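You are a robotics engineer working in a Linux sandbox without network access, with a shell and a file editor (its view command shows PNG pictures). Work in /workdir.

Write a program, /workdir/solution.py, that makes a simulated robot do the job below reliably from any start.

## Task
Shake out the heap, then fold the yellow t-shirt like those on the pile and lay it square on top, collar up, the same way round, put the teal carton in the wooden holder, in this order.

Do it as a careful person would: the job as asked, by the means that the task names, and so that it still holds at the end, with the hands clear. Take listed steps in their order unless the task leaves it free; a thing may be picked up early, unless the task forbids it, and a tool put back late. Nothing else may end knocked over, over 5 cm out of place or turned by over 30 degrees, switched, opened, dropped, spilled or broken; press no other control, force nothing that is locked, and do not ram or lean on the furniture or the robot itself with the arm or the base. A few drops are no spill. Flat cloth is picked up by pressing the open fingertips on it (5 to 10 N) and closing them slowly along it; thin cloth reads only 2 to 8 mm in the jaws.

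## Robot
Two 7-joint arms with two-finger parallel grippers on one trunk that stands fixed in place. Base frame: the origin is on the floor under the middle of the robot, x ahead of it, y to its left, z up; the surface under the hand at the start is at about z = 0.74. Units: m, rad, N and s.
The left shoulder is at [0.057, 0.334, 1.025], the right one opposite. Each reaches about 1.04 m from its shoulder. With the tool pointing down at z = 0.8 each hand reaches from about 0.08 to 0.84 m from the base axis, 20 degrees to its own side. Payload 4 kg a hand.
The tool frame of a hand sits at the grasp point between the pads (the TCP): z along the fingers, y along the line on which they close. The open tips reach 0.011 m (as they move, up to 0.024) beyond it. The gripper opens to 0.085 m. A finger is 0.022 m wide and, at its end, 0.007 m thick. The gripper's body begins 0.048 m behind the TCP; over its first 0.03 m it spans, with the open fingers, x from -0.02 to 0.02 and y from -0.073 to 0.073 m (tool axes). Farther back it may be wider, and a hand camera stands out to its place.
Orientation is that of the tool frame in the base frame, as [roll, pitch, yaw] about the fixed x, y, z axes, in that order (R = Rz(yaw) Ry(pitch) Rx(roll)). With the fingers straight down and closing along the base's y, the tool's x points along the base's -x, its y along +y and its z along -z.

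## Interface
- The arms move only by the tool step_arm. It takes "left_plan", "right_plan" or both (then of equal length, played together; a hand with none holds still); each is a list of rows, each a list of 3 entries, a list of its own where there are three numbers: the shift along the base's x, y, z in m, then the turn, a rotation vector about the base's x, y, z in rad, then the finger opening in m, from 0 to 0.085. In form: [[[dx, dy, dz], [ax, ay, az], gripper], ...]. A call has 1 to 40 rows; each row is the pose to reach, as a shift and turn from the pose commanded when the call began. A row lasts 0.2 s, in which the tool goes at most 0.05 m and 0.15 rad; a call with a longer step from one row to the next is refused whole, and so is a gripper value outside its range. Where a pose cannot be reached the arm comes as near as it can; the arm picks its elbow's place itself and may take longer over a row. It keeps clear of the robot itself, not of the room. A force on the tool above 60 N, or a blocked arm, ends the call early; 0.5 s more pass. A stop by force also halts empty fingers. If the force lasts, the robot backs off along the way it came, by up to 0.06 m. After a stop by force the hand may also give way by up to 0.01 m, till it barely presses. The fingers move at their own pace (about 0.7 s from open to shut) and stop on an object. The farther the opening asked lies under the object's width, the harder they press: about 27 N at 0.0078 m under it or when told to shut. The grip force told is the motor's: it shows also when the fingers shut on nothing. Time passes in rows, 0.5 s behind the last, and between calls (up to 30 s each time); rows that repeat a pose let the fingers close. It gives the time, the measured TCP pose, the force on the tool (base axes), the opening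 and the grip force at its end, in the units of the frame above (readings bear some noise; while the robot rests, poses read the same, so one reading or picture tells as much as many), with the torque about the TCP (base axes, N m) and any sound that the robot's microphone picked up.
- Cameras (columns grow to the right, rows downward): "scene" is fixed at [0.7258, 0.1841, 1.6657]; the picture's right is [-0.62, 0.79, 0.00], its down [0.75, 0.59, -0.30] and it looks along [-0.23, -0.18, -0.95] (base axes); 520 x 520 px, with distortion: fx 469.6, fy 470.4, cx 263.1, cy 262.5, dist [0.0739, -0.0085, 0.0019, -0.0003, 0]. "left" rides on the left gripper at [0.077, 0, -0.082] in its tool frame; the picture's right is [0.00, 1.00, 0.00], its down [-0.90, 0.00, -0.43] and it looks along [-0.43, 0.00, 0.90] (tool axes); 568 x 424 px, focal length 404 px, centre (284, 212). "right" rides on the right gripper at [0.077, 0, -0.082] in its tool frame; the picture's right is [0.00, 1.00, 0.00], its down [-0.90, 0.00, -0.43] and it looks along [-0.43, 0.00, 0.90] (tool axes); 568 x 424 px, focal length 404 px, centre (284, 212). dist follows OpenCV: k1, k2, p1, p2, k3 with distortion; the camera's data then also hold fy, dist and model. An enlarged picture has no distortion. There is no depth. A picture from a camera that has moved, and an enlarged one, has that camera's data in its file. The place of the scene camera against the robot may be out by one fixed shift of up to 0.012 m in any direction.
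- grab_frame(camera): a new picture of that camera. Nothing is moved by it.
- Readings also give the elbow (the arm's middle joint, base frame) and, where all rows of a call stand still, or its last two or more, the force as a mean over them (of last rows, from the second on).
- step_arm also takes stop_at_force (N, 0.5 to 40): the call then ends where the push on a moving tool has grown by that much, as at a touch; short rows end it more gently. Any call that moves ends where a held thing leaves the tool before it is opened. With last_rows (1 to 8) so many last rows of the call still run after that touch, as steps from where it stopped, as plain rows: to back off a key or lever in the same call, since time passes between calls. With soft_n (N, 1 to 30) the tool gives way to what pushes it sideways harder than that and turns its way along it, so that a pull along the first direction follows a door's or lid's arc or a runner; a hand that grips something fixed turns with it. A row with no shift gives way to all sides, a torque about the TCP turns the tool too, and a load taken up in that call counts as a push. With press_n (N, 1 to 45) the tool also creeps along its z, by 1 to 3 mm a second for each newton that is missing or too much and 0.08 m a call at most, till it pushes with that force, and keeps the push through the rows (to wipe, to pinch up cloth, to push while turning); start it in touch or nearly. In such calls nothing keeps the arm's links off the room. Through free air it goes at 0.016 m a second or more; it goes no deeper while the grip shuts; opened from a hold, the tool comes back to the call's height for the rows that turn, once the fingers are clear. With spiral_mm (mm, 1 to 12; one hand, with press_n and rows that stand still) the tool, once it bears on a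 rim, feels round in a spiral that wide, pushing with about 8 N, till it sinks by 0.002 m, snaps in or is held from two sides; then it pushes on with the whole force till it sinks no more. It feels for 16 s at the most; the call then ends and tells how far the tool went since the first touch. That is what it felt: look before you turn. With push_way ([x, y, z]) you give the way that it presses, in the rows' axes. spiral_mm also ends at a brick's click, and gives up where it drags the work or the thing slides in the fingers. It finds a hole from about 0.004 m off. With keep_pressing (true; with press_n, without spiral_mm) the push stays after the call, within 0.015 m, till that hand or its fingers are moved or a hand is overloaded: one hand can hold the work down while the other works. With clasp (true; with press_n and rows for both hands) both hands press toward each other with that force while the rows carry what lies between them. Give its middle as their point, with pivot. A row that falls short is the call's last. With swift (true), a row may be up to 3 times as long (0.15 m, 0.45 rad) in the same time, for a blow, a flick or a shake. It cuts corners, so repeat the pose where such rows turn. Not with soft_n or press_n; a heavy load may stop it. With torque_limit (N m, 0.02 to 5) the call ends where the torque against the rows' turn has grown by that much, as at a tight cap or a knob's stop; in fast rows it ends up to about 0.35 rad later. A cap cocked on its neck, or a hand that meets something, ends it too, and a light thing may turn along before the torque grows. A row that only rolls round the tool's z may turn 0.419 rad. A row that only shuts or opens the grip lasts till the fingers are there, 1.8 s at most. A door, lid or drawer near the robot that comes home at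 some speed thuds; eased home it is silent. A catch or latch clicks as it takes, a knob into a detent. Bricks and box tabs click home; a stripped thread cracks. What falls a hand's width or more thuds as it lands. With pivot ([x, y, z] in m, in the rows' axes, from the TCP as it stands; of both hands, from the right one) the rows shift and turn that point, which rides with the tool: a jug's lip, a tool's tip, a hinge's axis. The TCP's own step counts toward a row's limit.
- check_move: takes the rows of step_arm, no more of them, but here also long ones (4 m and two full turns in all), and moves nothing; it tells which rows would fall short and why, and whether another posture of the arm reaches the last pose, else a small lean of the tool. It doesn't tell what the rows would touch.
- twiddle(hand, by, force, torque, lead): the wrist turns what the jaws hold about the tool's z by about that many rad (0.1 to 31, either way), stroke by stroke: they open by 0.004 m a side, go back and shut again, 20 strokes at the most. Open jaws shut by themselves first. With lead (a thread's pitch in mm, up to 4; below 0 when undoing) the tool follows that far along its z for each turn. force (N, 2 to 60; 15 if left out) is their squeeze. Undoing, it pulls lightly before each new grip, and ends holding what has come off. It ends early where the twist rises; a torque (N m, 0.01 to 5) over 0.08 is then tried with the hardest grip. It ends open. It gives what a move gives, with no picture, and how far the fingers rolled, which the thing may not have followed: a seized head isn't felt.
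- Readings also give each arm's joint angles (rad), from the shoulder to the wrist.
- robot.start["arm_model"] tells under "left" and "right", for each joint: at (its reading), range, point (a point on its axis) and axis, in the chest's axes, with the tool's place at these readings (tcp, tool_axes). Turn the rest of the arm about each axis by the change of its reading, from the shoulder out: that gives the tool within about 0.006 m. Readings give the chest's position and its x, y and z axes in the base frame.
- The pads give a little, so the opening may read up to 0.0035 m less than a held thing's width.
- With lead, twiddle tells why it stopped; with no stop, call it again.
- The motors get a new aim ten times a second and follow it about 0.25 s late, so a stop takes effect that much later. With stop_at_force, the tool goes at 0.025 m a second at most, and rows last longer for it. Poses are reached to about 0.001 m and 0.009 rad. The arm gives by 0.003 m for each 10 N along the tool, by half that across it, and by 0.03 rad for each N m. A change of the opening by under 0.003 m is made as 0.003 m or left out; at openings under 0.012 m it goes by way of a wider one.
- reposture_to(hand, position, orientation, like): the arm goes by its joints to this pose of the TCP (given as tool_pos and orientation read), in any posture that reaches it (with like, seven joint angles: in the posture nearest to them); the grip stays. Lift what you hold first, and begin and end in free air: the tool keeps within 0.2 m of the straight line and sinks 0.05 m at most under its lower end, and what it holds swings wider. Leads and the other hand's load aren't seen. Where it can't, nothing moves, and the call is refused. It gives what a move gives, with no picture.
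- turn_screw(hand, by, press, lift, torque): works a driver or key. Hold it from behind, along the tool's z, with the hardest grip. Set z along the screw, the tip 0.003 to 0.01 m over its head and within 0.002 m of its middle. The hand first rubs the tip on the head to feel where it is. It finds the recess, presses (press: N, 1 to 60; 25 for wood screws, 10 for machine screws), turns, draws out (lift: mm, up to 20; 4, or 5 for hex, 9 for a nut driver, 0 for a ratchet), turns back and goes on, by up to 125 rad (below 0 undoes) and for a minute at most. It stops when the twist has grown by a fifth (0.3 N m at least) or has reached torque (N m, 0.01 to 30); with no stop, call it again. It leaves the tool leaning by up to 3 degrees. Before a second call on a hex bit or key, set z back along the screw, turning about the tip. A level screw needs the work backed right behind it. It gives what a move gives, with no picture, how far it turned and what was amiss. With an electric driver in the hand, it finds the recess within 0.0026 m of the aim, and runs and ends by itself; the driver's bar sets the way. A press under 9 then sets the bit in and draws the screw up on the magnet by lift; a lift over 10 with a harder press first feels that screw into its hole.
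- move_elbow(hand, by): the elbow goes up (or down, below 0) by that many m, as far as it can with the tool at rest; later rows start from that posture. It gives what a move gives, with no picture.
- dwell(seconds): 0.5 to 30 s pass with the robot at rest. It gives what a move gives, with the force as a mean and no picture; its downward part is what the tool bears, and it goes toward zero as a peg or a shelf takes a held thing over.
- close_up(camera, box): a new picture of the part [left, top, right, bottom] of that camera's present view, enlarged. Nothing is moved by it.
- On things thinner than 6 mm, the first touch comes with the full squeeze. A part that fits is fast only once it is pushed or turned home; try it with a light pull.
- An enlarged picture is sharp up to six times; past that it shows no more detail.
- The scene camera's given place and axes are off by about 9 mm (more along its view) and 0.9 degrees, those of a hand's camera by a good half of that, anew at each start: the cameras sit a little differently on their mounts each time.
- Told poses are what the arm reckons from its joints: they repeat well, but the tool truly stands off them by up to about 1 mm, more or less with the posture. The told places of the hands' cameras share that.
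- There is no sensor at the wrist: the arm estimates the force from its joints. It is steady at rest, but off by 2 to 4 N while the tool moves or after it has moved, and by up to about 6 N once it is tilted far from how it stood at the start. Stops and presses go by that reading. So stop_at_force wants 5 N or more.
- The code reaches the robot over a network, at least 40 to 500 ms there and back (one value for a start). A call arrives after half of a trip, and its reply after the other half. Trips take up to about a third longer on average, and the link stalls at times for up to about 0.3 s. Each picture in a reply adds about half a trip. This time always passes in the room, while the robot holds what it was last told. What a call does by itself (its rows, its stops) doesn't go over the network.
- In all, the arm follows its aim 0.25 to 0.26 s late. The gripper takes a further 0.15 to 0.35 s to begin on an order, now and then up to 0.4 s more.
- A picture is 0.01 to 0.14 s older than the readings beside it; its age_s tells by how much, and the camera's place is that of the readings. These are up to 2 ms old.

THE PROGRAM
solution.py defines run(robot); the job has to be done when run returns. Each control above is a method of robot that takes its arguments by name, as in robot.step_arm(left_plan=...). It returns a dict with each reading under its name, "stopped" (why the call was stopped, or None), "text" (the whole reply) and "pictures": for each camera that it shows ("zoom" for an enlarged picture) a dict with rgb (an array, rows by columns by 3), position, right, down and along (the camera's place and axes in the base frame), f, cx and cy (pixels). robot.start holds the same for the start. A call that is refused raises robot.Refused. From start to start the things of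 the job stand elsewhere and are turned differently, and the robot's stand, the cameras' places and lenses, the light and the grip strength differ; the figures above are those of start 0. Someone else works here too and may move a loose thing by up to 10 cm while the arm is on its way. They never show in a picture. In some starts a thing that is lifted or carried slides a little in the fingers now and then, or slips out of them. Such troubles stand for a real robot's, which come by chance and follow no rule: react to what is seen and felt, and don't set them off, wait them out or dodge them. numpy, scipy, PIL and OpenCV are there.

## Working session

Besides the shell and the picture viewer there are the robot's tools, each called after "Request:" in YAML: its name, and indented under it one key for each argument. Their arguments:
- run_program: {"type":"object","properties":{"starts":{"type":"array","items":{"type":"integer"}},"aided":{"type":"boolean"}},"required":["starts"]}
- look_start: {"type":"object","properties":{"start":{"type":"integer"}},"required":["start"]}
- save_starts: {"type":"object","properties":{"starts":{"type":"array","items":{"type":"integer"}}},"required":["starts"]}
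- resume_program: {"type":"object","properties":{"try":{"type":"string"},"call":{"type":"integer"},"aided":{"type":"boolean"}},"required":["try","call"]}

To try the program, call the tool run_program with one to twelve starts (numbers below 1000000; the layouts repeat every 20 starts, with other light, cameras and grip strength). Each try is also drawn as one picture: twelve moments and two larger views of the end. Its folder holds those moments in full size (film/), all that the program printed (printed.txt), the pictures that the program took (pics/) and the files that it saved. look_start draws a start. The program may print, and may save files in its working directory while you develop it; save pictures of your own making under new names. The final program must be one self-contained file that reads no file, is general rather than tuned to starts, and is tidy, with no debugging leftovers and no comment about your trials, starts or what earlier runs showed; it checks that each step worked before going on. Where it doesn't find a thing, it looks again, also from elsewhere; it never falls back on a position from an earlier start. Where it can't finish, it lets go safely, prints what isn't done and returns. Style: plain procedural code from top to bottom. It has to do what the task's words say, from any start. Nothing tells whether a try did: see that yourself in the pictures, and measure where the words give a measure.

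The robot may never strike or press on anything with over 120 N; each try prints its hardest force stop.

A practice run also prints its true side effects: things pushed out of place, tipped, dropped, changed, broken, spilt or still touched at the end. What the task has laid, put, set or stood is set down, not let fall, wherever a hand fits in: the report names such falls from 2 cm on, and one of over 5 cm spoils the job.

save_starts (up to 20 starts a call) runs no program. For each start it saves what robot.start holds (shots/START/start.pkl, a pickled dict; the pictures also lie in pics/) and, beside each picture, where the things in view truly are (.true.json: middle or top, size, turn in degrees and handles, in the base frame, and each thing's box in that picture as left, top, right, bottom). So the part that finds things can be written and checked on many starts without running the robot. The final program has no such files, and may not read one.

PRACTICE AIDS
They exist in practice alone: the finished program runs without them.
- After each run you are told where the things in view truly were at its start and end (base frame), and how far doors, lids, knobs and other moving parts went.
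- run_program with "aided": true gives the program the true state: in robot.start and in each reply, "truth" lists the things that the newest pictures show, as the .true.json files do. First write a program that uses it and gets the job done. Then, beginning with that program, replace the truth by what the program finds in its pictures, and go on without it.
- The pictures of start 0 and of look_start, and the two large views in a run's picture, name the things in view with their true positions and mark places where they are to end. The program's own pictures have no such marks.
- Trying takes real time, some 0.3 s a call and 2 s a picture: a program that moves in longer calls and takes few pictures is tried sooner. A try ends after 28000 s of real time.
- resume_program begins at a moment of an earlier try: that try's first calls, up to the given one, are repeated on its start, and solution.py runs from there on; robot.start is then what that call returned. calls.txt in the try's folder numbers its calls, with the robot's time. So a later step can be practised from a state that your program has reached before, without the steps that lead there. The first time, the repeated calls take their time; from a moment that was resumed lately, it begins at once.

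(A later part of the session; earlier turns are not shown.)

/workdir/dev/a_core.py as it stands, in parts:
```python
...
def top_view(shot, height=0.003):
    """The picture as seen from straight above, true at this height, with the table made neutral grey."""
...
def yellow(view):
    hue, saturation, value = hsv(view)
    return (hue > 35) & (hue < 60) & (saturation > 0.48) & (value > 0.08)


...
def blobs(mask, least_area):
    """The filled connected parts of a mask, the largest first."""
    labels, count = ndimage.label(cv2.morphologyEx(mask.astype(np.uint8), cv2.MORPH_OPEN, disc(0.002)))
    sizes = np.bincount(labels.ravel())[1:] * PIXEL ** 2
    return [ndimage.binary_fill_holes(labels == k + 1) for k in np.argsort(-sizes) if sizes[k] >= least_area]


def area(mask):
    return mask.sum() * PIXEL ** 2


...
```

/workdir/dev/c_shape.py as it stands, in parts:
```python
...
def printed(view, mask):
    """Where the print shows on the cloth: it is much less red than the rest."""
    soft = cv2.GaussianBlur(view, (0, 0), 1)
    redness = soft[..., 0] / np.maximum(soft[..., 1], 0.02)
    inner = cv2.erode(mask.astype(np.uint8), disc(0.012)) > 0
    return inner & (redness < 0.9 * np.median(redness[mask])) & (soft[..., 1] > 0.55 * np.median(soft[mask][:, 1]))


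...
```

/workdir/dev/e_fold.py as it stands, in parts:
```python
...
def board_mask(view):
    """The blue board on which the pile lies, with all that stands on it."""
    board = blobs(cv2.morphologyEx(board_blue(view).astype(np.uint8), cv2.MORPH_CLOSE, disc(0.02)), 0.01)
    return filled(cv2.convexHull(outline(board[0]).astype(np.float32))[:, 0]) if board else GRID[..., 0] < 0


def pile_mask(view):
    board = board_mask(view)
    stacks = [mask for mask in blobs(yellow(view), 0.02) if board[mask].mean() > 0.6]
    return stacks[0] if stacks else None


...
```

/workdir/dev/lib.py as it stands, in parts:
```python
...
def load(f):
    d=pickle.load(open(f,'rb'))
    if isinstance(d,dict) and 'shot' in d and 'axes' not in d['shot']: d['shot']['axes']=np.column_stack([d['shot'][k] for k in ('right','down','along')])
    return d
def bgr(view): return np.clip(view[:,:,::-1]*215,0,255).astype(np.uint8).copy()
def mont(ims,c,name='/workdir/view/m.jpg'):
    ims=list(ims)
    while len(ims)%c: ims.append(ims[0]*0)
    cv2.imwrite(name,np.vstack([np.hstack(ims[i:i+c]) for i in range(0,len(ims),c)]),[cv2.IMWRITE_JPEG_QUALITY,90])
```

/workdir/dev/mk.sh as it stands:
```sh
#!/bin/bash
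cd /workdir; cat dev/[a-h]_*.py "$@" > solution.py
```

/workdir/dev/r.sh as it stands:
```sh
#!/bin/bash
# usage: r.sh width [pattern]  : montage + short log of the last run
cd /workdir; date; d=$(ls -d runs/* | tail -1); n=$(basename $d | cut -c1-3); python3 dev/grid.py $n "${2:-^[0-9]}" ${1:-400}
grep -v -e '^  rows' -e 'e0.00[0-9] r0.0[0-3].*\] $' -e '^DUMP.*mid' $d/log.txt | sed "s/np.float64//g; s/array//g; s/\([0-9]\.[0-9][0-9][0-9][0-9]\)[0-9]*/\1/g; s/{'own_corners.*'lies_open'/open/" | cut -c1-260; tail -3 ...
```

```bash
cd /workdir; cat dev/e_fold.py dev/h_run.py
```

```text
# ---------------------------------------------------------------- folding

def arc(start, end, rise):
    """The way of an edge that is folded over from one spot to another."""
    return [at(start + (0.25 - 0.25 * np.cos(np.pi * share) + 0.5 * share) * (end - start),
               rise * np.linalg.norm(end - start) * np.sin(np.pi * share) + 0.018 * share)
            for share in np.linspace(0, 1, 7)[1:]]


def fold_side(mask, frame, side, width):
    """Fold one side onto the back, held by the cuff and by the corner of the hem."""
    near, far = HANDS[::side]
    poses, _ = take(mask, {near: (zone(frame, (-0.128, -0.118)), heading(frame[2] + side * np.pi / 2)),
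                           far: (zone(frame, (-1, -0.3)), heading(frame[2] + side * 2.0))}, 0.011)
    log('POSES', {h: (round(p[2], 2), round(np.arccos(-p[1][2, 2]), 2), jaws(h)) for h, p in poses.items()})  #DBG
    paths = {}
    for hand, taken_up, rise in ((near, 0.02, 0.39), (far, 0.01, 0.6)):
        along, across = into_frame(frame, held(hand)[:2])
        end = from_frame(frame, [along, side * (width + taken_up) - across])
        paths[hand] = [holding(point, poses[hand][1]) for point in arc(held(hand)[:2], end, rise)]
    carry(paths, pace=0.03)
    let_go({hand: 0.025 * heading(frame[2] - side * np.pi / 2) for hand in HANDS})


def fold_collar_over(mask, frame, length):
    """Draw the shirt nearer by its shoulders and lay the upper half over the lower, so that it comes to this length."""
    upper, lower = (GRID[mask & zone(frame, along)].mean(axis=0) for along in ((-0.12, -0.03), (-0.42, -0.3)))
    frame = np.append(upper, bearing(lower - upper))
    hem = into_frame(frame, farthest(mask & zone(frame, across=(-0.03, 0.03)), heading(frame[2])))[0]
    poses, _ = take(mask, {hand: (zone(frame, across=SIDE[hand] * np.array([0.066, 0.074])), -heading(frame[2]),
                                  frame[2] + SIDE[hand] * np.pi / 2) for hand in HANDS}, 0.009)
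    start = np.mean([into_frame(frame, held(hand)[:2])[0] for hand in HANDS])
    end = hem + 2 * length - 0.515
    log('COLLAR', frame, start, hem, end, [jaws(h) for h in HANDS])  #DBG
    path = ((start - 0.01, 0.04, 0), (start - 0.08, 0.1, 0), (start, 0.125, 0.1), (start + 0.12, 0.125, 0.25),
            (end - 0.08, 0.1, 0.4), (end - 0.02, 0.06, 0.5), (end, 0.035, 0.5))
    carry({hand: [holding(at(from_frame(frame, [along, SIDE[hand] * 0.07]), height), turn([0, -pitch, 0]) @ poses[hand][1])
                  for along, height, pitch in path] for hand in HANDS}, pace=0.035)
    let_go({hand: 0.02 * heading(frame[2]) for hand in HANDS})


def fold_shirt(mask, frame):
    _, length, width, _ = bot["pile"]
    for side in (-1, 1):
        fold_side(mask, frame, side, width)
        mask = see_shirt()
        show('side', marks=[from_frame(frame, [[0, s * width / 2], [-0.44, s * width / 2]]) for s in (1, -1)])  #DBG
        log('STICKS', side, (side * into_frame(frame, GRID[mask])[:, 1]).max() - width / 2)  #DBG
        if (side * into_frame(frame, GRID[mask])[:, 1]).max() > width / 2 + 0.03:
            raise Mishap("a side did not stay folded")
    fold_collar_over(mask, frame, length)


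def see_folded():
    """Mask, frame and length of the folded shirt, which has to be square, of the pile's size and print up."""
    _, pile_length, pile_width, _ = bot["pile"]
    view, mask = look_at_table(0.015)
    if mask is None or area(printed(view, mask)) < LEAST_PRINT:
        raise Mishap("the front is not on top")
    frame, length, width = box_frame(mask, 0.0)
    off_centre = into_frame(frame, GRID[printed(view, mask)].mean(axis=0))[1]
    dump('folded', bot['shot'], view, [from_frame(frame, rectangle(length, width)[[0, 1, 2, 3, 0]])])  #DBG
    log('FOLDED', frame, length, width, area(mask) / length / width, off_centre, truly(frame))  #DBG
    if (abs(length - pile_length) > 0.03 or abs(width - pile_width) > 0.03 or abs(off_centre) > 0.025
            or area(mask) < 0.8 * length * width):
        raise Mishap("the fold is not neat")
    return mask, frame, length


def truly(frame):  #DBG
    t = bot['truth'].get('yellow t-shirt')  #DBG
    return t and ({k: np.round(into_frame(frame, np.array(t[k])[..., :2]), 3).tolist() for k in ('corners', 'own_corners', 'neck')}, t['top_z'])  #DBG


# ---------------------------------------------------------------- the pile

SCOOP = 0.05


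def height_of(shots, mask):
    """The height at which two pictures agree best over a part of the top view."""
    reds = [cv2.GaussianBlur(shot["rgb"][..., 0].astype(np.float32), (0, 0), 1) for shot in shots]

    def agreement(height):
        points = np.column_stack([GRID[mask], np.full(mask.sum(), TABLE + height)])
        return np.corrcoef([ndimage.map_coordinates(red, project(shot, points)[::-1], order=1)
                            for red, shot in zip(reds, shots)])[0, 1]

    return max(np.arange(0.01, 0.15, 0.001), key=agreement)


def board_mask(view):
    """The blue board on which the pile lies, with all that stands on it."""
    board = blobs(cv2.morphologyEx(board_blue(view).astype(np.uint8), cv2.MORPH_CLOSE, disc(0.02)), 0.01)
    return filled(cv2.convexHull(outline(board[0]).astype(np.float32))[:, 0]) if board else GRID[..., 0] < 0


def pile_mask(view):
    board = board_mask(view)
    stacks = [mask for mask in blobs(yellow(view), 0.02) if board[mask].mean() > 0.6]
    return stacks[0] if stacks else None


def survey_pile():
    """Note the pile's frame (toward the collar), length, width and height, and where its board lies."""
    for spot in LOOKOUTS:
        shots = [look_from(spot, 0.5)]
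        mask = pile_mask(top_view(shots[0], 0.04))
        if mask is None:
            continue
        shots.append(look_from(GRID[mask].mean(axis=0) - [0.03, 0], 0.5))
        height = height_of(shots, cv2.erode(mask.astype(np.uint8), disc(0.03)) > 0)
        view = top_view(shots[1], height - 0.008)
        mask = pile_mask(view)
        if mask is not None and printed(view, mask).any():
            found = box_frame(mask, bearing(GRID[mask].mean(axis=0) - GRID[printed(view, mask)].mean(axis=0)))
            bot["pile"] = *found, height
            bot["board"] = board_mask(top_view(shots[1], BOARD)) | zone(found[0], across=(-found[2] / 2 - 0.015, 1))
            dump('pile', shots[1], view, [from_frame(found[0], rectangle(*found[1:])[[0, 1, 2, 3, 0]])], pile=1, other=shots[0])  #DBG
            log('PILE', found, height, bot['truth'].get('folded yellow t-shirt'))  #DBG
            return
    raise Failed("the pile is nowhere to be seen")


def scoop(mask, frame, along):
    """Slide a finger of each hand under a side of the folded shirt and clamp all its layers."""
    poses, slides = {}, {}
    for hand in HANDS:
        toward = frame[2] - SIDE[hand] * 0.95
        axes = aim(toward + SIDE[hand] * np.pi / 2, 0.8, toward)
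        lower_tip = axes @ [0, -np.sign(axes[2, 1]) * (SCOOP / 2 + 0.007), 0.019]
        edge = farthest(mask & zone(frame, (along - 0.01, along + 0.01)), heading(frame[2] + SIDE[hand] * np.pi / 2))
        poses[hand] = at(edge - 0.018 * heading(toward), 0.004) - lower_tip, axes
        slides[hand] = 0.026 * np.append(heading(toward), 0)
    move({hand: [(point + offset, axes, SCOOP) for offset in ([0, 0.05 * SIDE[hand], 0.14], 0.06 * UP)]
          for hand, (point, axes) in poses.items()}, pace=0.09)
    move({hand: (point, axes, None) for hand, (point, axes) in poses.items()}, pace=0.02)
    move({hand: (None, None, None) for hand in HANDS}, rest=2, press_n=4, push_way=[0, 0, -1])
    move({hand: (bot["goal"][hand][0] + slides[hand], None, None) for hand in HANDS}, pace=0.006)
    carry({hand: (None, None, 0.0) for hand in HANDS})


def carry_to_pile(mask, frame, length):
    """Lift the folded shirt by its sides below the shoulders and lay it on the pile, fold first."""
    pile, _, _, top = bot["pile"]
    scoop(mask, frame, length / 2 - 0.095)
    holds = {hand: into_frame(frame, held(hand)[:2]) for hand in HANDS}
    attitudes = {hand: turn(-frame[2] * UP) @ bot["goal"][hand][1] for hand in HANDS}
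    log('HOLDS', holds, length, [jaws(h) for h in HANDS])  #DBG

    def stations(frame, path):
        return {hand: [holding(at(from_frame(frame, holds[hand] - [back, 0]), height), turn(frame[2] * UP) @ attitudes[hand])
                       for back, height in path] for hand in HANDS}

    carry(stations(frame, [(0.02, 0.07), (0.07, 0.15), (0.12, top + 0.205)]), pace=0.025)
    carry(stations(pile, [(0.165, top + 0.205)]), pace=0.03, rest=2)
    carry(stations(pile, [(0.165, top + 0.155), (0.12, top + 0.125), (0.04, top + 0.07), (-0.008, top + 0.04),
                          (0.0, top + 0.02)]), pace=0.015)
    move({hand: (None, None, 0.03) for hand in HANDS})
    move({hand: [(point + np.append(-0.05 * unit(axes[:2, 2]), height), None, None) for height in (0.01, 0.08)]
          for hand, (point, axes, _) in bot["goal"].items()}, pace=0.02)


def look_at_pile():
    """Two pictures of the pile, the second from straight above."""
    return [look_from(bot["pile"][0][:2] - offset, 0.5) for offset in ([0.03, 0.12], [0.03, 0])]


def lies_on_pile():
    """Whether the shirt lies flat and square on the pile, with its print in the middle."""
    pile, length, width, top = bot["pile"]
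    shots = look_at_pile()
    height = height_of(shots, filled(from_frame(pile, rectangle(length - 0.08, width - 0.06))))
    view = top_view(shots[1], top + 0.015)
    mask = pile_mask(view)
    dump('done', shots[1], view, [from_frame(pile, rectangle(length, width)[[0, 1, 2, 3, 0]])], pile=1, other=shots[0], frame=bot['pile'])  #DBG
    if mask is None or area(printed(view, mask)) < LEAST_PRINT:
        return False
    beyond = (abs(into_frame(pile, GRID[mask])) - [length / 2, width / 2]).max()
    along, across = into_frame(pile, GRID[printed(view, mask)].mean(axis=0))
    log('DONE beyond %.3f print %.3f %.3f height %.3f' % (beyond, along, across, height - top), truly(pile))  #DBG
    return 0.012 < height - top < 0.06 and beyond < 0.025 and abs(across) < 0.025 and along < 0


def take_off_pile():
    """Pinch the shirt where it lies highest on the pile and lay it out on the table again."""
    pile, length, width, top = bot["pile"]
    shots = look_at_pile()
    spots = [from_frame(pile, [along * length, across * width]) for along in (-0.3, 0, 0.3) for across in (-0.25, 0.25)]
    heights = [height_of(shots, np.linalg.norm(GRID - spot, axis=2) < 0.03) for spot in spots]
    log('OFFPILE', np.round(heights, 3), top)  #DBG
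    if max(heights) < top + 0.01:
        raise Mishap("the shirt is nowhere to be seen")
    if pinch(plan_pinch({"left": (at(spots[np.argmax(heights)], top + 0.015), heading(np.pi / 2))})[1]):
        trail_out("left")


# ---------------------------------------------------------------- the job

def fold_onto_pile():
    """Shake the shirt out until it lies ready, fold it and lay it on the pile; start over where a step goes wrong."""
    troubled = False
    for attempt in range(24):
        if bot["reading"]["time"] > 800: break  #DBG
        try:
            if troubled:
                recover()
            troubled = False
            view, mask = look_at_table()
            if mask is None:
                take_off_pile()
                continue
            frame = shake_out_or_accept(view, mask, attempt)
            if frame is None:
                continue
            fold_shirt(*smooth_shirt(mask, frame))
            carry_to_pile(*see_folded())
            if lies_on_pile():
                return
            log('NOT NEAT'); return  #DBG
            take_off_pile()
        except Mishap as mishap:
            log('MISHAP', mishap, bot['reading']['time'])  #DBG
            troubled = True
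    raise Failed("the t-shirt would not be folded neatly")


def run(robot):
    begin(robot)
    to_do = ["the t-shirt is not folded on the pile", "the carton is not in the holder"]
    try:
        for hand in HANDS:
            settle_posture(hand)
        calibrate(LOOKOUTS[0])
        survey_pile()
        fold_onto_pile()
        to_do.pop(0)
        stow_carton()
        to_do.pop(0)
    except (Failed, Mishap, robot.Refused) as trouble:
        print(f"Not done, as {trouble}: {'; '.join(to_do)}.")
    move({hand: rest_pose(hand) for hand in HANDS})
```

```bash
cd /workdir; cat dev/f_carton.py; cat dev/snap.py; cat dev/e23.py; cat dev/lib.py; cat dev/grid.py
```

```text
# ---------------------------------------------------------------- the carton

BOARD, HOLDER_FLOOR, HOLDER_RIM, HOLDER_WALL, CARTON_HEIGHT = 0.009, 0.013, 0.027, 0.006, 0.028
GRIP_DEPTH = 0.014
LOOKOUTS = ((0.61, 0.3), (0.6, 0.44), (0.6, 0.12), (0.74, 0.3))


def teal(view):
    hue, saturation, value = hsv(view)
    coloured = (hue > 165) & (hue < 199) & (saturation > 0.16)
    strong = cv2.morphologyEx((coloured & (saturation > 0.35)).astype(np.uint8), cv2.MORPH_OPEN, disc(0.002))
    return coloured | ((value > 1.12) & (cv2.dilate(strong, disc(0.04)) > 0))


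def wooden(view):
    hue, saturation, _ = hsv(view)
    return (hue > 12) & (hue < 39) & (saturation > 0.22) & (saturation < 0.66)


def board_blue(view):
    hue, saturation, _ = hsv(view)
    return (hue > 200) & (hue < 230) & (saturation > 0.13)


def find_box(shot, colour, low, high, shortest, longest):
    """(frame, length, width) of an upright box of this colour between two heights, or None."""
    masks = [ndimage.binary_fill_holes(cv2.morphologyEx(colour(top_view(shot, height)).astype(np.uint8),
                                                        cv2.MORPH_CLOSE, disc(0.004))) for height in (low, high)]
    for mask in blobs(cv2.morphologyEx((masks[0] & masks[1]).astype(np.uint8), cv2.MORPH_OPEN, disc(0.006)), 0.001):
        frame, length, width = box_frame(mask, 0.0)
        if width > length:
            frame, length, width = box_frame(mask, np.pi / 2)
        if shortest < length < longest and 1.3 < length / width < 2.8 and area(mask) > 0.88 * length * width:
            return frame, length, width
    return None


def find_holder(shot):
    return find_box(shot, wooden, BOARD, HOLDER_RIM, 0.09, 0.14)


def find_carton(shot):
    """(frame, length, width, height of its foot) of the carton, or None."""
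    found = find_box(shot, teal, BOARD + 0.01, CARTON_HEIGHT, 0.05, 0.085)
    if found is None:
        return None
    around = from_frame(found[0], along_edges(rectangle(found[1] + 0.03, found[2] + 0.03)))
    foot = BOARD if sample(board_blue(top_view(shot, BOARD)), around).mean() > 0.3 else 0.0
    found = find_box(shot, teal, foot, foot + CARTON_HEIGHT, 0.05, 0.085)
    return found and (*found, foot)


def search(find, name):
    """Look for a thing from one place after the other."""
    for spot in LOOKOUTS:
        shot = look_from(spot, 0.48)
        found = find(shot)
        dump('look', shot, top_view(shot, 0.03), [from_frame(found[0], rectangle(*found[1:3])[[0, 1, 2, 3, 0]])] if found else [], pile=1)  #DBG
        if found:
            return found
    raise Failed(f"the {name} is nowhere to be seen")


def over_box(frame, height, crosswise, opening=None):
    """The station with the fingertips at this height over a box, the jaws closing on its ends or its sides."""
    axes = aim(wrap(frame[2] + (0 if crosswise else np.pi / 2) + 0.8, np.pi) - 0.8)
    return at(frame, height + (0.018 if crosswise else 0.013)), axes, opening


def take_carton(carton, crosswise):
    """Grip the carton after a last look from just above it; gives its width in the jaws, or None."""
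    for _ in range(4):
        move({"left": over_box(carton[0], 0.125, crosswise, OPEN)}, pace=0.09, rest=1)
        shot = picture()
        before, carton = carton, find_carton(shot)
        dump('look', shot, top_view(shot, 0.037), [from_frame(carton[0], rectangle(*carton[1:3])[[0, 1, 2, 3, 0]])] if carton else [], pile=1)  #DBG
        log('CARTON', before, carton, bot['truth'].get('teal carton'))  #DBG
        if carton is None:
            return None
        if np.linalg.norm(carton[0][:2] - before[0][:2]) < 0.02:
            break
    frame, length, width, foot = carton
    span, top = width if crosswise else length, foot + CARTON_HEIGHT
    move({"left": over_box(frame, top + 0.012, crosswise, min(span + 0.02, OPEN))})
    if not move({"left": over_box(frame, top - GRIP_DEPTH, crosswise)}, pace=0.005, stop_at_force=8):
        move({"left": (None, None, span - 0.01)})
        if abs(jaws("left") - span) < 0.007:
            return jaws("left")
    move({"left": (None, None, OPEN)})
    shift(["left"], 0.1 * UP)
    return None


def set_carton_down(holder, crosswise, span):
    """Carry the gripped carton to the holder and let it go once it stands."""
    tips = CARTON_HEIGHT - GRIP_DEPTH
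    shift(["left"], 0.035 * UP, pace=0.02)
    move({"left": over_box(holder, HOLDER_RIM + tips + 0.017, crosswise)}, pace=0.03)
    if jaws("left") > span - 0.003:
        move({"left": over_box(holder, HOLDER_FLOOR + tips - 0.004, crosswise)}, pace=0.003, stop_at_force=5)
    move({"left": (None, None, min(span + 0.012, OPEN))})
    shift(["left"], 0.1 * UP)


def stow_carton():
    for attempt in range(7):
        holder, length, width = search(find_holder, "holder")
        carton = find_carton(picture()) or search(find_carton, "carton")
        log('HOLDER', holder, length, width, bot['truth'].get('wooden holder'), carton)  #DBG
        corners_in_holder = into_frame(holder, from_frame(carton[0], rectangle(*carton[1:3])))
        if np.all(abs(corners_in_holder) < np.array([length, width]) / 2 - HOLDER_WALL + 0.002):
            return
        ends = from_frame(carton[0], [[way * (carton[1] / 2 + 0.012), 0] for way in (-1, 1)])
        hemmed_in = np.all(abs(into_frame(holder, ends)) < np.array([length, width]) / 2 + 0.01, axis=1).any()
        crosswise = hemmed_in != (attempt in (3, 4))
        span = take_carton(carton, crosswise)
        if span:
            set_carton_down(holder, crosswise, span)
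    raise Failed("the carton will not go into the holder")

def snap(name):
    r = bot['robot'].grab_frame(camera='scene')
    t = [t for t in r['truth'] if t['name'] == 'yellow t-shirt']
    log(name, [t[0][k] for k in ('own_corners', 'neck', 'top_z')] if t else '')
    bot['n'] = bot.get('n', 0) + 1
    cv2.imwrite('%02d_%s.png' % (bot['n'], name), cv2.resize(r['pictures']['scene']['rgb'][:, :, ::-1], None, fx=0.75, fy=0.75))

def result():
    pile = bot['pile'][0]
    shot = look_from((0.62, 0.42), 0.5)
    dump('pile', shot, top_view(shot, 0.07), [from_frame(pile, rectangle(0.229, 0.189)[[0, 1, 2, 3, 0]])], pile=1)
    t = bot['truth'].get('yellow t-shirt')
    if t: log('RESULT', {k: np.round(into_frame(pile, np.array(t[k])[..., :2]), 3).tolist() for k in ('corners', 'own_corners', 'neck')}, t['top_z'])

def run(robot):
    begin(robot)
    bot['mount'] = np.array([3, 2.1, -1.1, -1.1, 6, -1.9]) / 1000
    survey_pile()
    fold_onto_pile()
import os,sys,glob,pickle
_cwd=os.getcwd(); os.makedirs('/tmp/fake',exist_ok=True); os.chdir('/tmp/fake')
exec(''.join(open(f).read() for f in sorted(glob.glob('/workdir/dev/[a-h]_*.py'))))
os.chdir(_cwd)
def load(f):
    d=pickle.load(open(f,'rb'))
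    if isinstance(d,dict) and 'shot' in d and 'axes' not in d['shot']: d['shot']['axes']=np.column_stack([d['shot'][k] for k in ('right','down','along')])
    return d
def bgr(view): return np.clip(view[:,:,::-1]*215,0,255).astype(np.uint8).copy()
def mont(ims,c,name='/workdir/view/m.jpg'):
    ims=list(ims)
    while len(ims)%c: ims.append(ims[0]*0)
    cv2.imwrite(name,np.vstack([np.hstack(ims[i:i+c]) for i in range(0,len(ims),c)]),[cv2.IMWRITE_JPEG_QUALITY,90])
import sys,glob,os,cv2,numpy as np,re
run=sys.argv[1]; pat=sys.argv[2]; w=int(sys.argv[3]) if len(sys.argv)>3 else 260
only=sys.argv[4].split(',') if len(sys.argv)>4 else None
rows=[]
for d in sorted(glob.glob(f'/workdir/runs/{run}_start*'),key=lambda s:int(s.split('start')[1])):
    if only and d.split('start')[1] not in only: continue
    fs=[f for f in sorted(glob.glob(d+'/*.png'),key=os.path.basename) if re.search(pat,os.path.basename(f))]
    ims=[]
    for f in fs:
        i=cv2.imread(f); h=int(w*310/340); k=min(w/i.shape[1],h/i.shape[0]); i=cv2.resize(i,None,fx=k,fy=k,interpolation=cv2.INTER_AREA if k<1 else cv2.INTER_CUBIC)
        c=np.zeros((h,w,3),np.uint8); c[:i.shape[0],:i.shape[1]]=i[:h,:w]
        cv2.putText(c,d.split('start')[1]+' '+os.path.basename(f)[:-4],(2,h-4),0,0.42,(0,0,255),1); ims.append(c)
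    if ims: rows.append(ims)
n=max(map(len,rows)); per=max(1,2000//(n*w)) 
if n*w>2000:
    c=2000//w; rows=[r[i:i+c] for r in rows for i in range(0,len(r),c)]; n=c
R=[np.hstack(r+[np.zeros_like(r[0])]*(n-len(r))) for r in rows]
while len(R)%per: R.append(np.zeros_like(R[0]))
cv2.imwrite('/workdir/view/m.jpg',np.vstack([np.hstack(R[i:i+per]) for i in range(0,len(R),per)]),[cv2.IMWRITE_JPEG_QUALITY,90])
```

```bash
cd /workdir; ls runs | tail -20; ls runs/027_start4; cat > /tmp/t1.py <<'E'
exec(open('/workdir/dev/lib.py').read())
f=sorted(glob.glob('/workdir/runs/027_start4/*pile.pkl'))
print(f)
ims=[]
for x in f:
    d=load(x); s=d['shot']
    for h in (0.04,0.06):
        v=top_view(s,h)
        m=pile_mask(v)
        b=board_mask(v)
        ys=blobs(yellow(v),0.02)
        print(x,h,m is not None, area(b), [ (area(y), b[y].mean()) for y in ys], area(printed(v,ys[0])) if ys else None)
        im=bgr(v); 
        c,_=cv2.findContours(b.astype(np.uint8),0,1); cv2.drawContours(im,c,-1,(0,0,255),1)
        ims.append(im[:,:330])
mont(ims,4)
E
python3 /tmp/t1.py
```

```text
017_start12
017_start14
017_start15
017_start17
017_start19
017_start2
017_start4
017_start6
017_start8
017_start9
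018_start4
019_start4
020_start4
021_start4
022_start4
023_start4
024_start4
025_start4
026_start4
027_start4
01_flat.pkl
01_flat.png
02_side.pkl
02_side.png
03_side.pkl
03_side.png
04_flipped.png
05_folded.pkl
05_folded.png
06_slid.png
07_clamped.png
08_raised.png
09_over.png
10_laid.png
11_pile.pkl
11_pile.png
calls.txt
film
film.png
log.txt
pics
printed.txt
solution.py
['/workdir/runs/027_start4/11_pile.pkl']
/workdir/runs/027_start4/11_pile.pkl 0.04 True 0.07142 [(np.float64(0.044348), np.float64(1.0))] 0.0031439999999999997
/workdir/runs/027_start4/11_pile.pkl 0.06 True 0.065304 [(np.float64(0.040507999999999995), np.float64(1.0))] 0.00284
```

View /workdir/view/m.jpg

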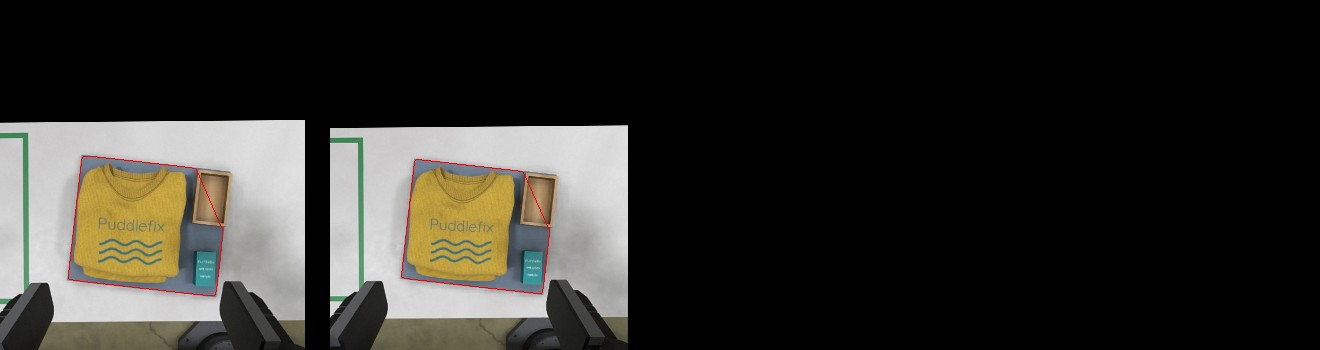

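```bash
cd /workdir; bash dev/mk.sh dev/snap.py dev/e23.py
```

```text
(no output)
```

Request:
resume_program:
  try: "020_start4"
  call: 105
  aided: true

```text
start 4: the program ran to its end; ended at 352 s after 44 calls; force stops 0; side effects: none; picture: runs/028_start4/film.png
truly, at the start (base frame, m): yellow t-shirt middle [0.656, 0.073, 0.772], its own corners (two of the hem, then the upper outer ends) [[0.66, -0.006, 0.741], [0.651, 0.066, 0.741], [0.754, 0.123, 0.741], [0.579, 0.019, 0.741]], the middle of its top edge [0.678, 0.157, 0.745], 20% lying open; teal carton middle [0.562, 0.289, 0.763], turned -93.0 degrees; wooden holder top [0.706, 0.272, 0.753], turned -97.0 degrees; folded yellow t-shirt middle [0.651, 0.442, 0.78], turned -96.0 degrees; pile board middle [0.651, 0.401, 0.753], turned -97.0 degrees; folded yellow t-shirt middle [0.661, 0.439, 0.759], turned -98.0 degrees
truly, at the end (base frame, m): yellow t-shirt middle [0.644, 0.436, 0.807], its own corners (two of the hem, then the upper outer ends) [[0.7, 0.485, 0.8], [0.68, 0.399, 0.801], [0.665, 0.42, 0.796], [0.669, 0.393, 0.816]], the middle of its top edge [0.714, 0.429, 0.793], 26% lying open; teal carton middle [0.562, 0.289, 0.763], turned -93.0 degrees; wooden holder top [0.706, 0.272, 0.753], turned -97.0 degrees; folded yellow t-shirt middle [0.651, 0.442, 0.78], turned -96.0 degrees; folded yellow t-shirt middle [0.661, 0.44, 0.759], turned -98.0 degrees; pile board middle [0.651, 0.401, 0.753], turned -97.0 degrees
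```

```bash
cd /workdir; bash dev/r.sh 400
```

```text
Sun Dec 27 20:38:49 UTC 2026
DUMP 01_pile open: 0.93, 'top_z': 0.762}
PILE (([ 0.6499,  0.4432, -0.0809 ]), (0.2210), (0.1825)) 0.0469 {'name': 'folded yellow t-shirt', 'centre': [0.651, 0.442, 0.78], 'size': [0.189, 0.229, 0.021], 'yaw': -96.0, 'tilt': 0, 'foot_top_z': [0.77, 0.791]}
READY angle 0.07 body 0.991 misfit 0.0018 along -0.005 across -0.007 turn -0.03 beyond 0.021
DUMP 02_flat open: 0.93, 'top_z': 0.762}
SLEEVES [(0.9967), (0.9528)]
POSES {'right': ((0.07), (0.6), 0.0019), 'left': ((-0.66), (0.7), 0.0019)}
DUMP 03_side open: 0.75, 'top_z': 0.766}
STICKS -1 0.0190
POSES {'left': ((-0.23), (0.8), 0.0024), 'right': ((0.5), (0.8), 0.0032)}
DUMP 04_side open: 0.54, 'top_z': 0.773}
STICKS 1 0.0050
COLLAR [ 0.5802 -0.0756  0.0858] -0.0420 0.3705 0.2975 [0.0032, 0.0027]
DUMP 05_folded open: 0.31, 'top_z': 0.778}
FOLDED [ 0.8048   -0.0499  0.0178] 0.2409 0.1971 0.9297 -0.0025 ({'corners': [[-0.118, 0.098], [-0.108, -0.099], [0.106, -0.088], [0.105, 0.082]], 'own_corners': [[0.039, 0.046], [0.033, -0.034], [0.022, -0.009], [0.016, -0.044]], 'neck': [0.116, 0.002]}, 0.77
HOLDS {'left': ([0.0398, 0.0711]), 'right': ([ 0.0418 , -0.0728])} 0.2409 [0.0057, 0.0057]
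DUMP 06_done open: 0.26, 'top_z': 0.835}
NOT NEAT
147 349.8 s grab_frame
```

View /workdir/view/m.jpg

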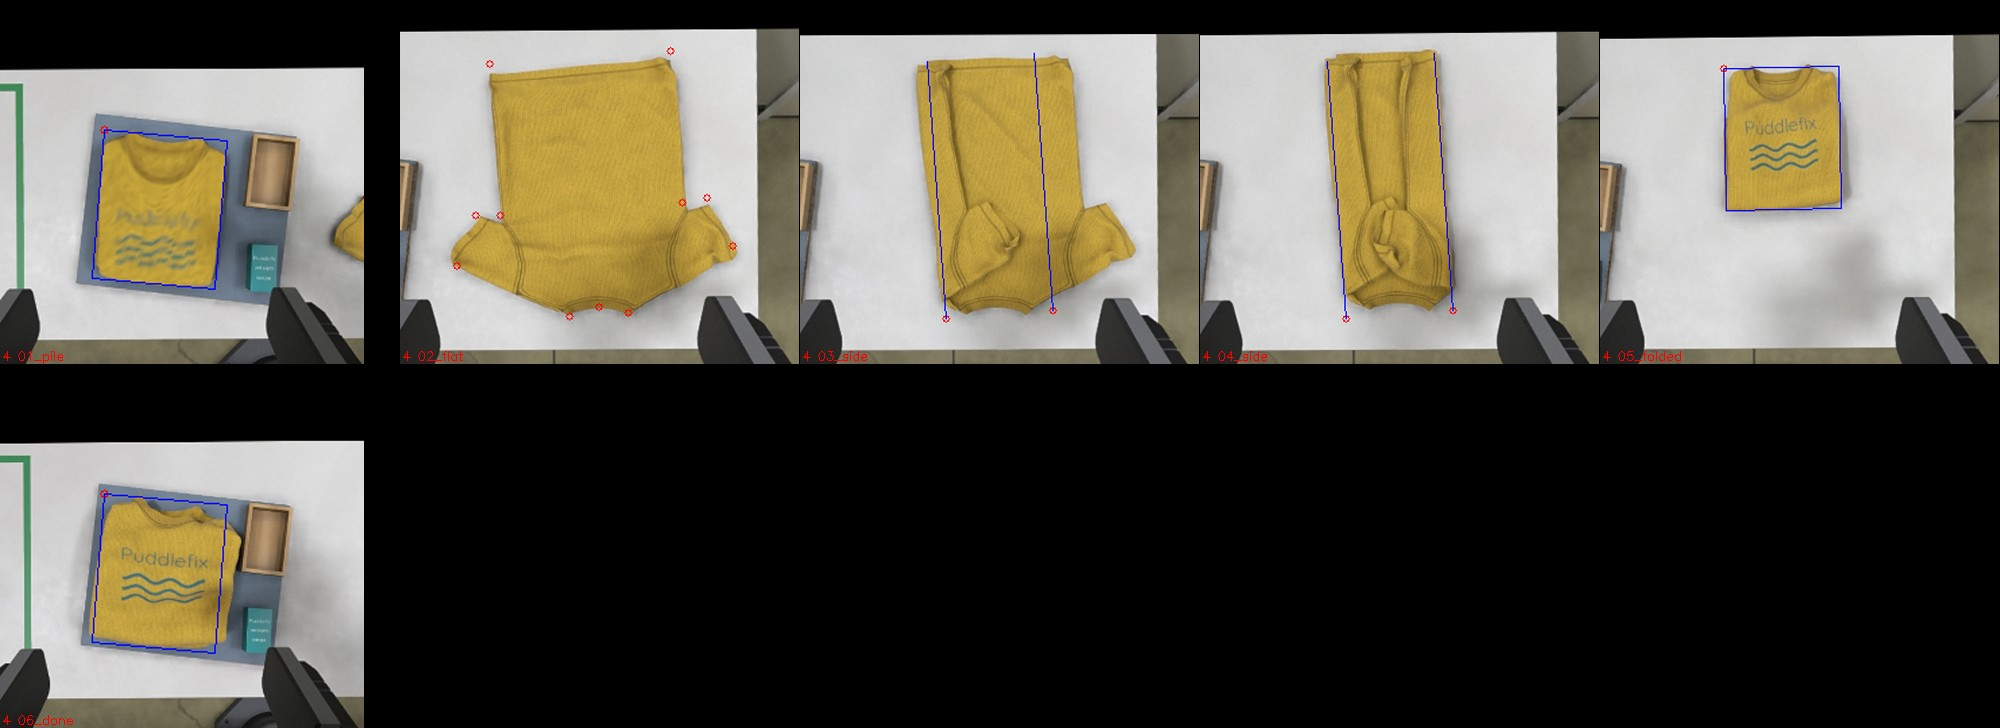

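View /workdir/runs/028_start4/film.png

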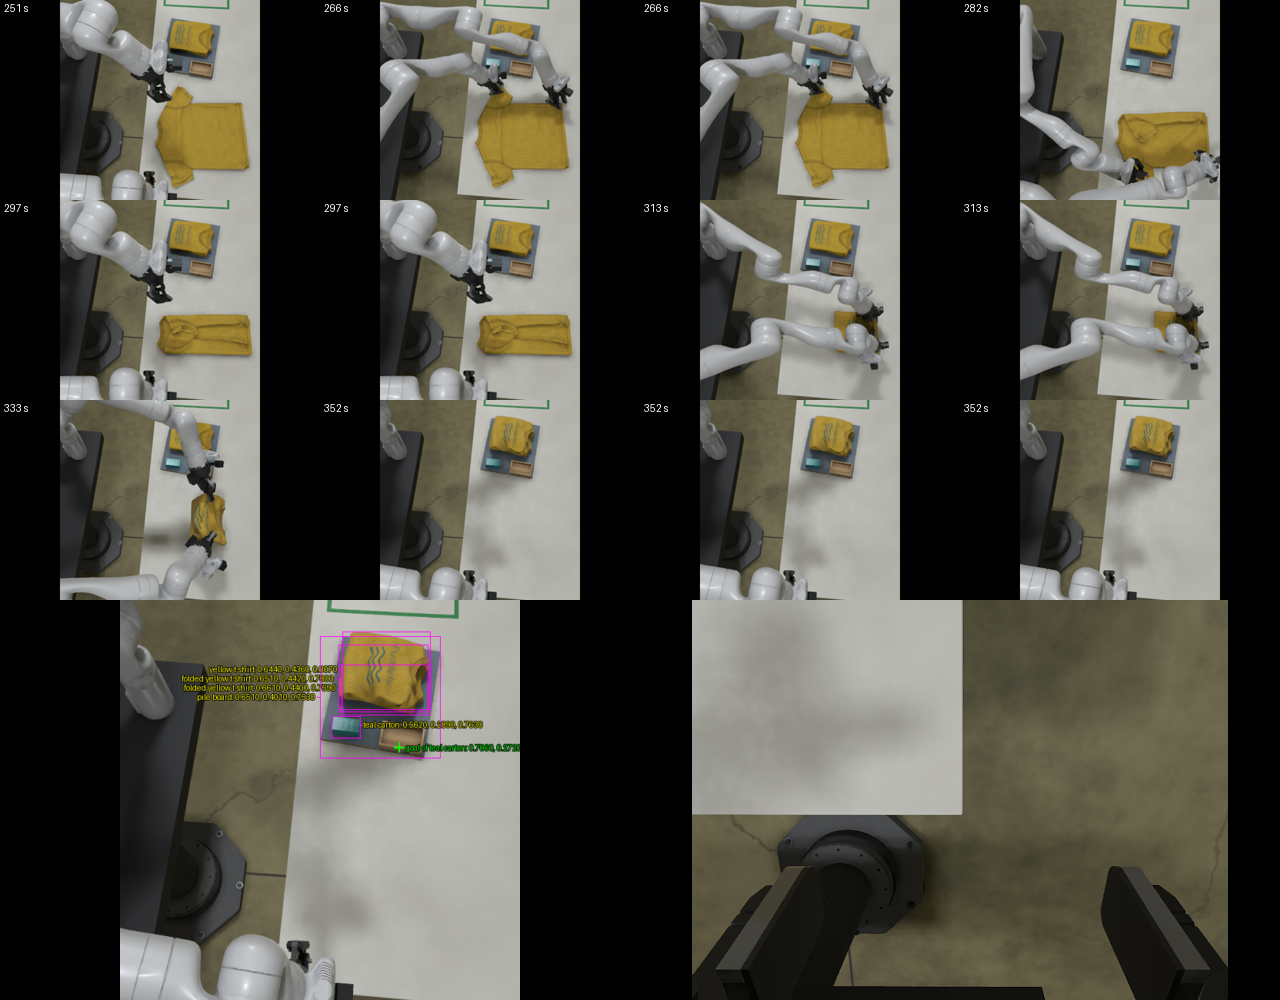

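```bash
cd /workdir; tail -22 runs/028_start4/calls.txt; cat > /tmp/t1.py <<'E'
exec(open('/workdir/dev/lib.py').read())
d=load('/workdir/runs/028_start4/06_done.pkl'); s=d['shot']
v=top_view(s,0.062)
m=pile_mask(v); b=board_mask(v); ys=blobs(yellow(v),0.02)
print(m is not None, area(b), [ (area(y), b[y].mean()) for y in ys], area(printed(v,ys[0])) if ys else None)
ims=[cv2.resize(cv2.imread(f),(520,520)) for f in ['/workdir/runs/027_start4/08_raised.png','/workdir/runs/027_start4/09_over.png','/workdir/runs/027_start4/10_laid.png', sorted(glob.glob('/workdir/runs/028_start4/film/*'))[8]]]
print(sorted(glob.glob('/workdir/runs/028_start4/film/*')))
mont(ims,4)
E
python3 /tmp/t1.py; grep -A3 -e raised -e over -e laid -e clamped runs/027_start4/log.txt | cut -c1-220
```

```text
128 300.7 s step_arm
129 302.1 s step_arm
130 308.1 s step_arm
131 313.1 s step_arm
132 314.5 s step_arm
133 316.1 s step_arm
134 319.1 s step_arm
135 319.4 s grab_frame
136 322.3 s step_arm
137 323.9 s step_arm
138 325.3 s step_arm
139 327.1 s step_arm
140 329.5 s step_arm
141 332.8 s step_arm
142 337.8 s step_arm
143 342.8 s step_arm
144 344.4 s step_arm
145 346.6 s step_arm
146 349.5 s step_arm
147 349.8 s grab_frame
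148 351.6 s step_arm
149 351.9 s grab_frame
False 0.0 [(np.float64(0.039616), np.float64(0.0))] 0.002152
['/workdir/runs/028_start4/film/00_251s.png', '/workdir/runs/028_start4/film/01_266s.png', '/workdir/runs/028_start4/film/02_266s.png', '/workdir/runs/028_start4/film/03_282s.png', '/workdir/runs/028_start4/film/04_297s.png', '/workdir/runs/028_start4/film/05_297s.png', '/workdir/runs/028_start4/film/06_313s.png', '/workdir/runs/028_start4/film/07_313s.png', '/workdir/runs/028_start4/film/08_333s.png', '/workdir/runs/028_start4/film/09_352s.png', '/workdir/runs/028_start4/film/10_352s.png', '/workdir/runs/028_start4/film/11_352s.png']
clamped [[[0.889, 0.01, 0.752], [0.879, -0.129, 0.745], [0.796, -0.067, 0.747], [0.813, -0.079, 0.763]], [0.9, -0.031, 0.748], 0.791]
HOLDS {'left': array([0.03106519, 0.06537733]), 'right': array([ 0.03171237, -0.06798563])} 0.21729667984473172
  rows 12 gap 0.107
  l t=330.9 w27 [0.698 0.013 1.   ] e0.005 r0.00 0.0059 [-2.2, -0.4, -2.1] [0.6, 0.6, 0.4, 1.5, -1.2, 0.6, -0.3] 
--
raised [[[0.764, -0.01, 0.947], [0.761, -0.153, 0.974], [0.686, -0.08, 0.948], [0.695, -0.098, 0.991]], [0.78, -0.055, 0.962], 1.017]
  rows 21 gap 0.105
  l t=336.4 w38 [0.517 0.533 1.   ] e0.005 r0.01 0.0057 [-1.1, -1.4, -1.7] [-0.6, 0.7, 0.5, 1.4, -1.0, 1.6, 0.7] 
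  r t=336.4 w38 [0.502 0.378 1.003] e0.002 r0.01 0.0081 [2.1, -2.3, 0.7] [1.3, 0.9, 0.5, 1.0, -0.4, 0.5, -1.5] 
over [[[0.573, 0.492, 0.946], [0.529, 0.355, 0.973], [0.479, 0.447, 0.947], [0.482, 0.427, 0.99]], [0.576, 0.444, 0.962], 1.016]
  rows 22 gap 0.107
  l t=342.1 w35 [0.687 0.516 0.82 ] e0.002 r0.02 0.0059 [0.9, -0.3, 5.4] [-0.5, 1.1, 0.4, 1.1, -1.2, 1.4, 0.6] 
  r t=342.1 w35 [0.671 0.36  0.822] e0.002 r0.01 0.0081 [1.5, -3.2, 4.0] [0.9, 1.3, 0.3, 0.6, -0.5, 0.4, -1.3] 
laid [[[0.726, 0.474, 0.792], [0.7, 0.335, 0.797], [0.636, 0.425, 0.796], [0.651, 0.406, 0.812]], [0.748, 0.427, 0.798], 0.839]
  rows 1 gap 0.107
  l t=344.8 w16 [0.688 0.515 0.821] e0.003 r0.02 0.03 [-1.0, -0.7, -2.3] [-0.5, 1.1, 0.4, 1.1, -1.2, 1.4, 0.6] 
  r t=344.8 w16 [0.67  0.36  0.819] e0.001 r0.00 0.03 [0.1, -1.9, 2.4] [0.9, 1.3, 0.3, 0.6, -0.5, 0.4, -1.3] 
```

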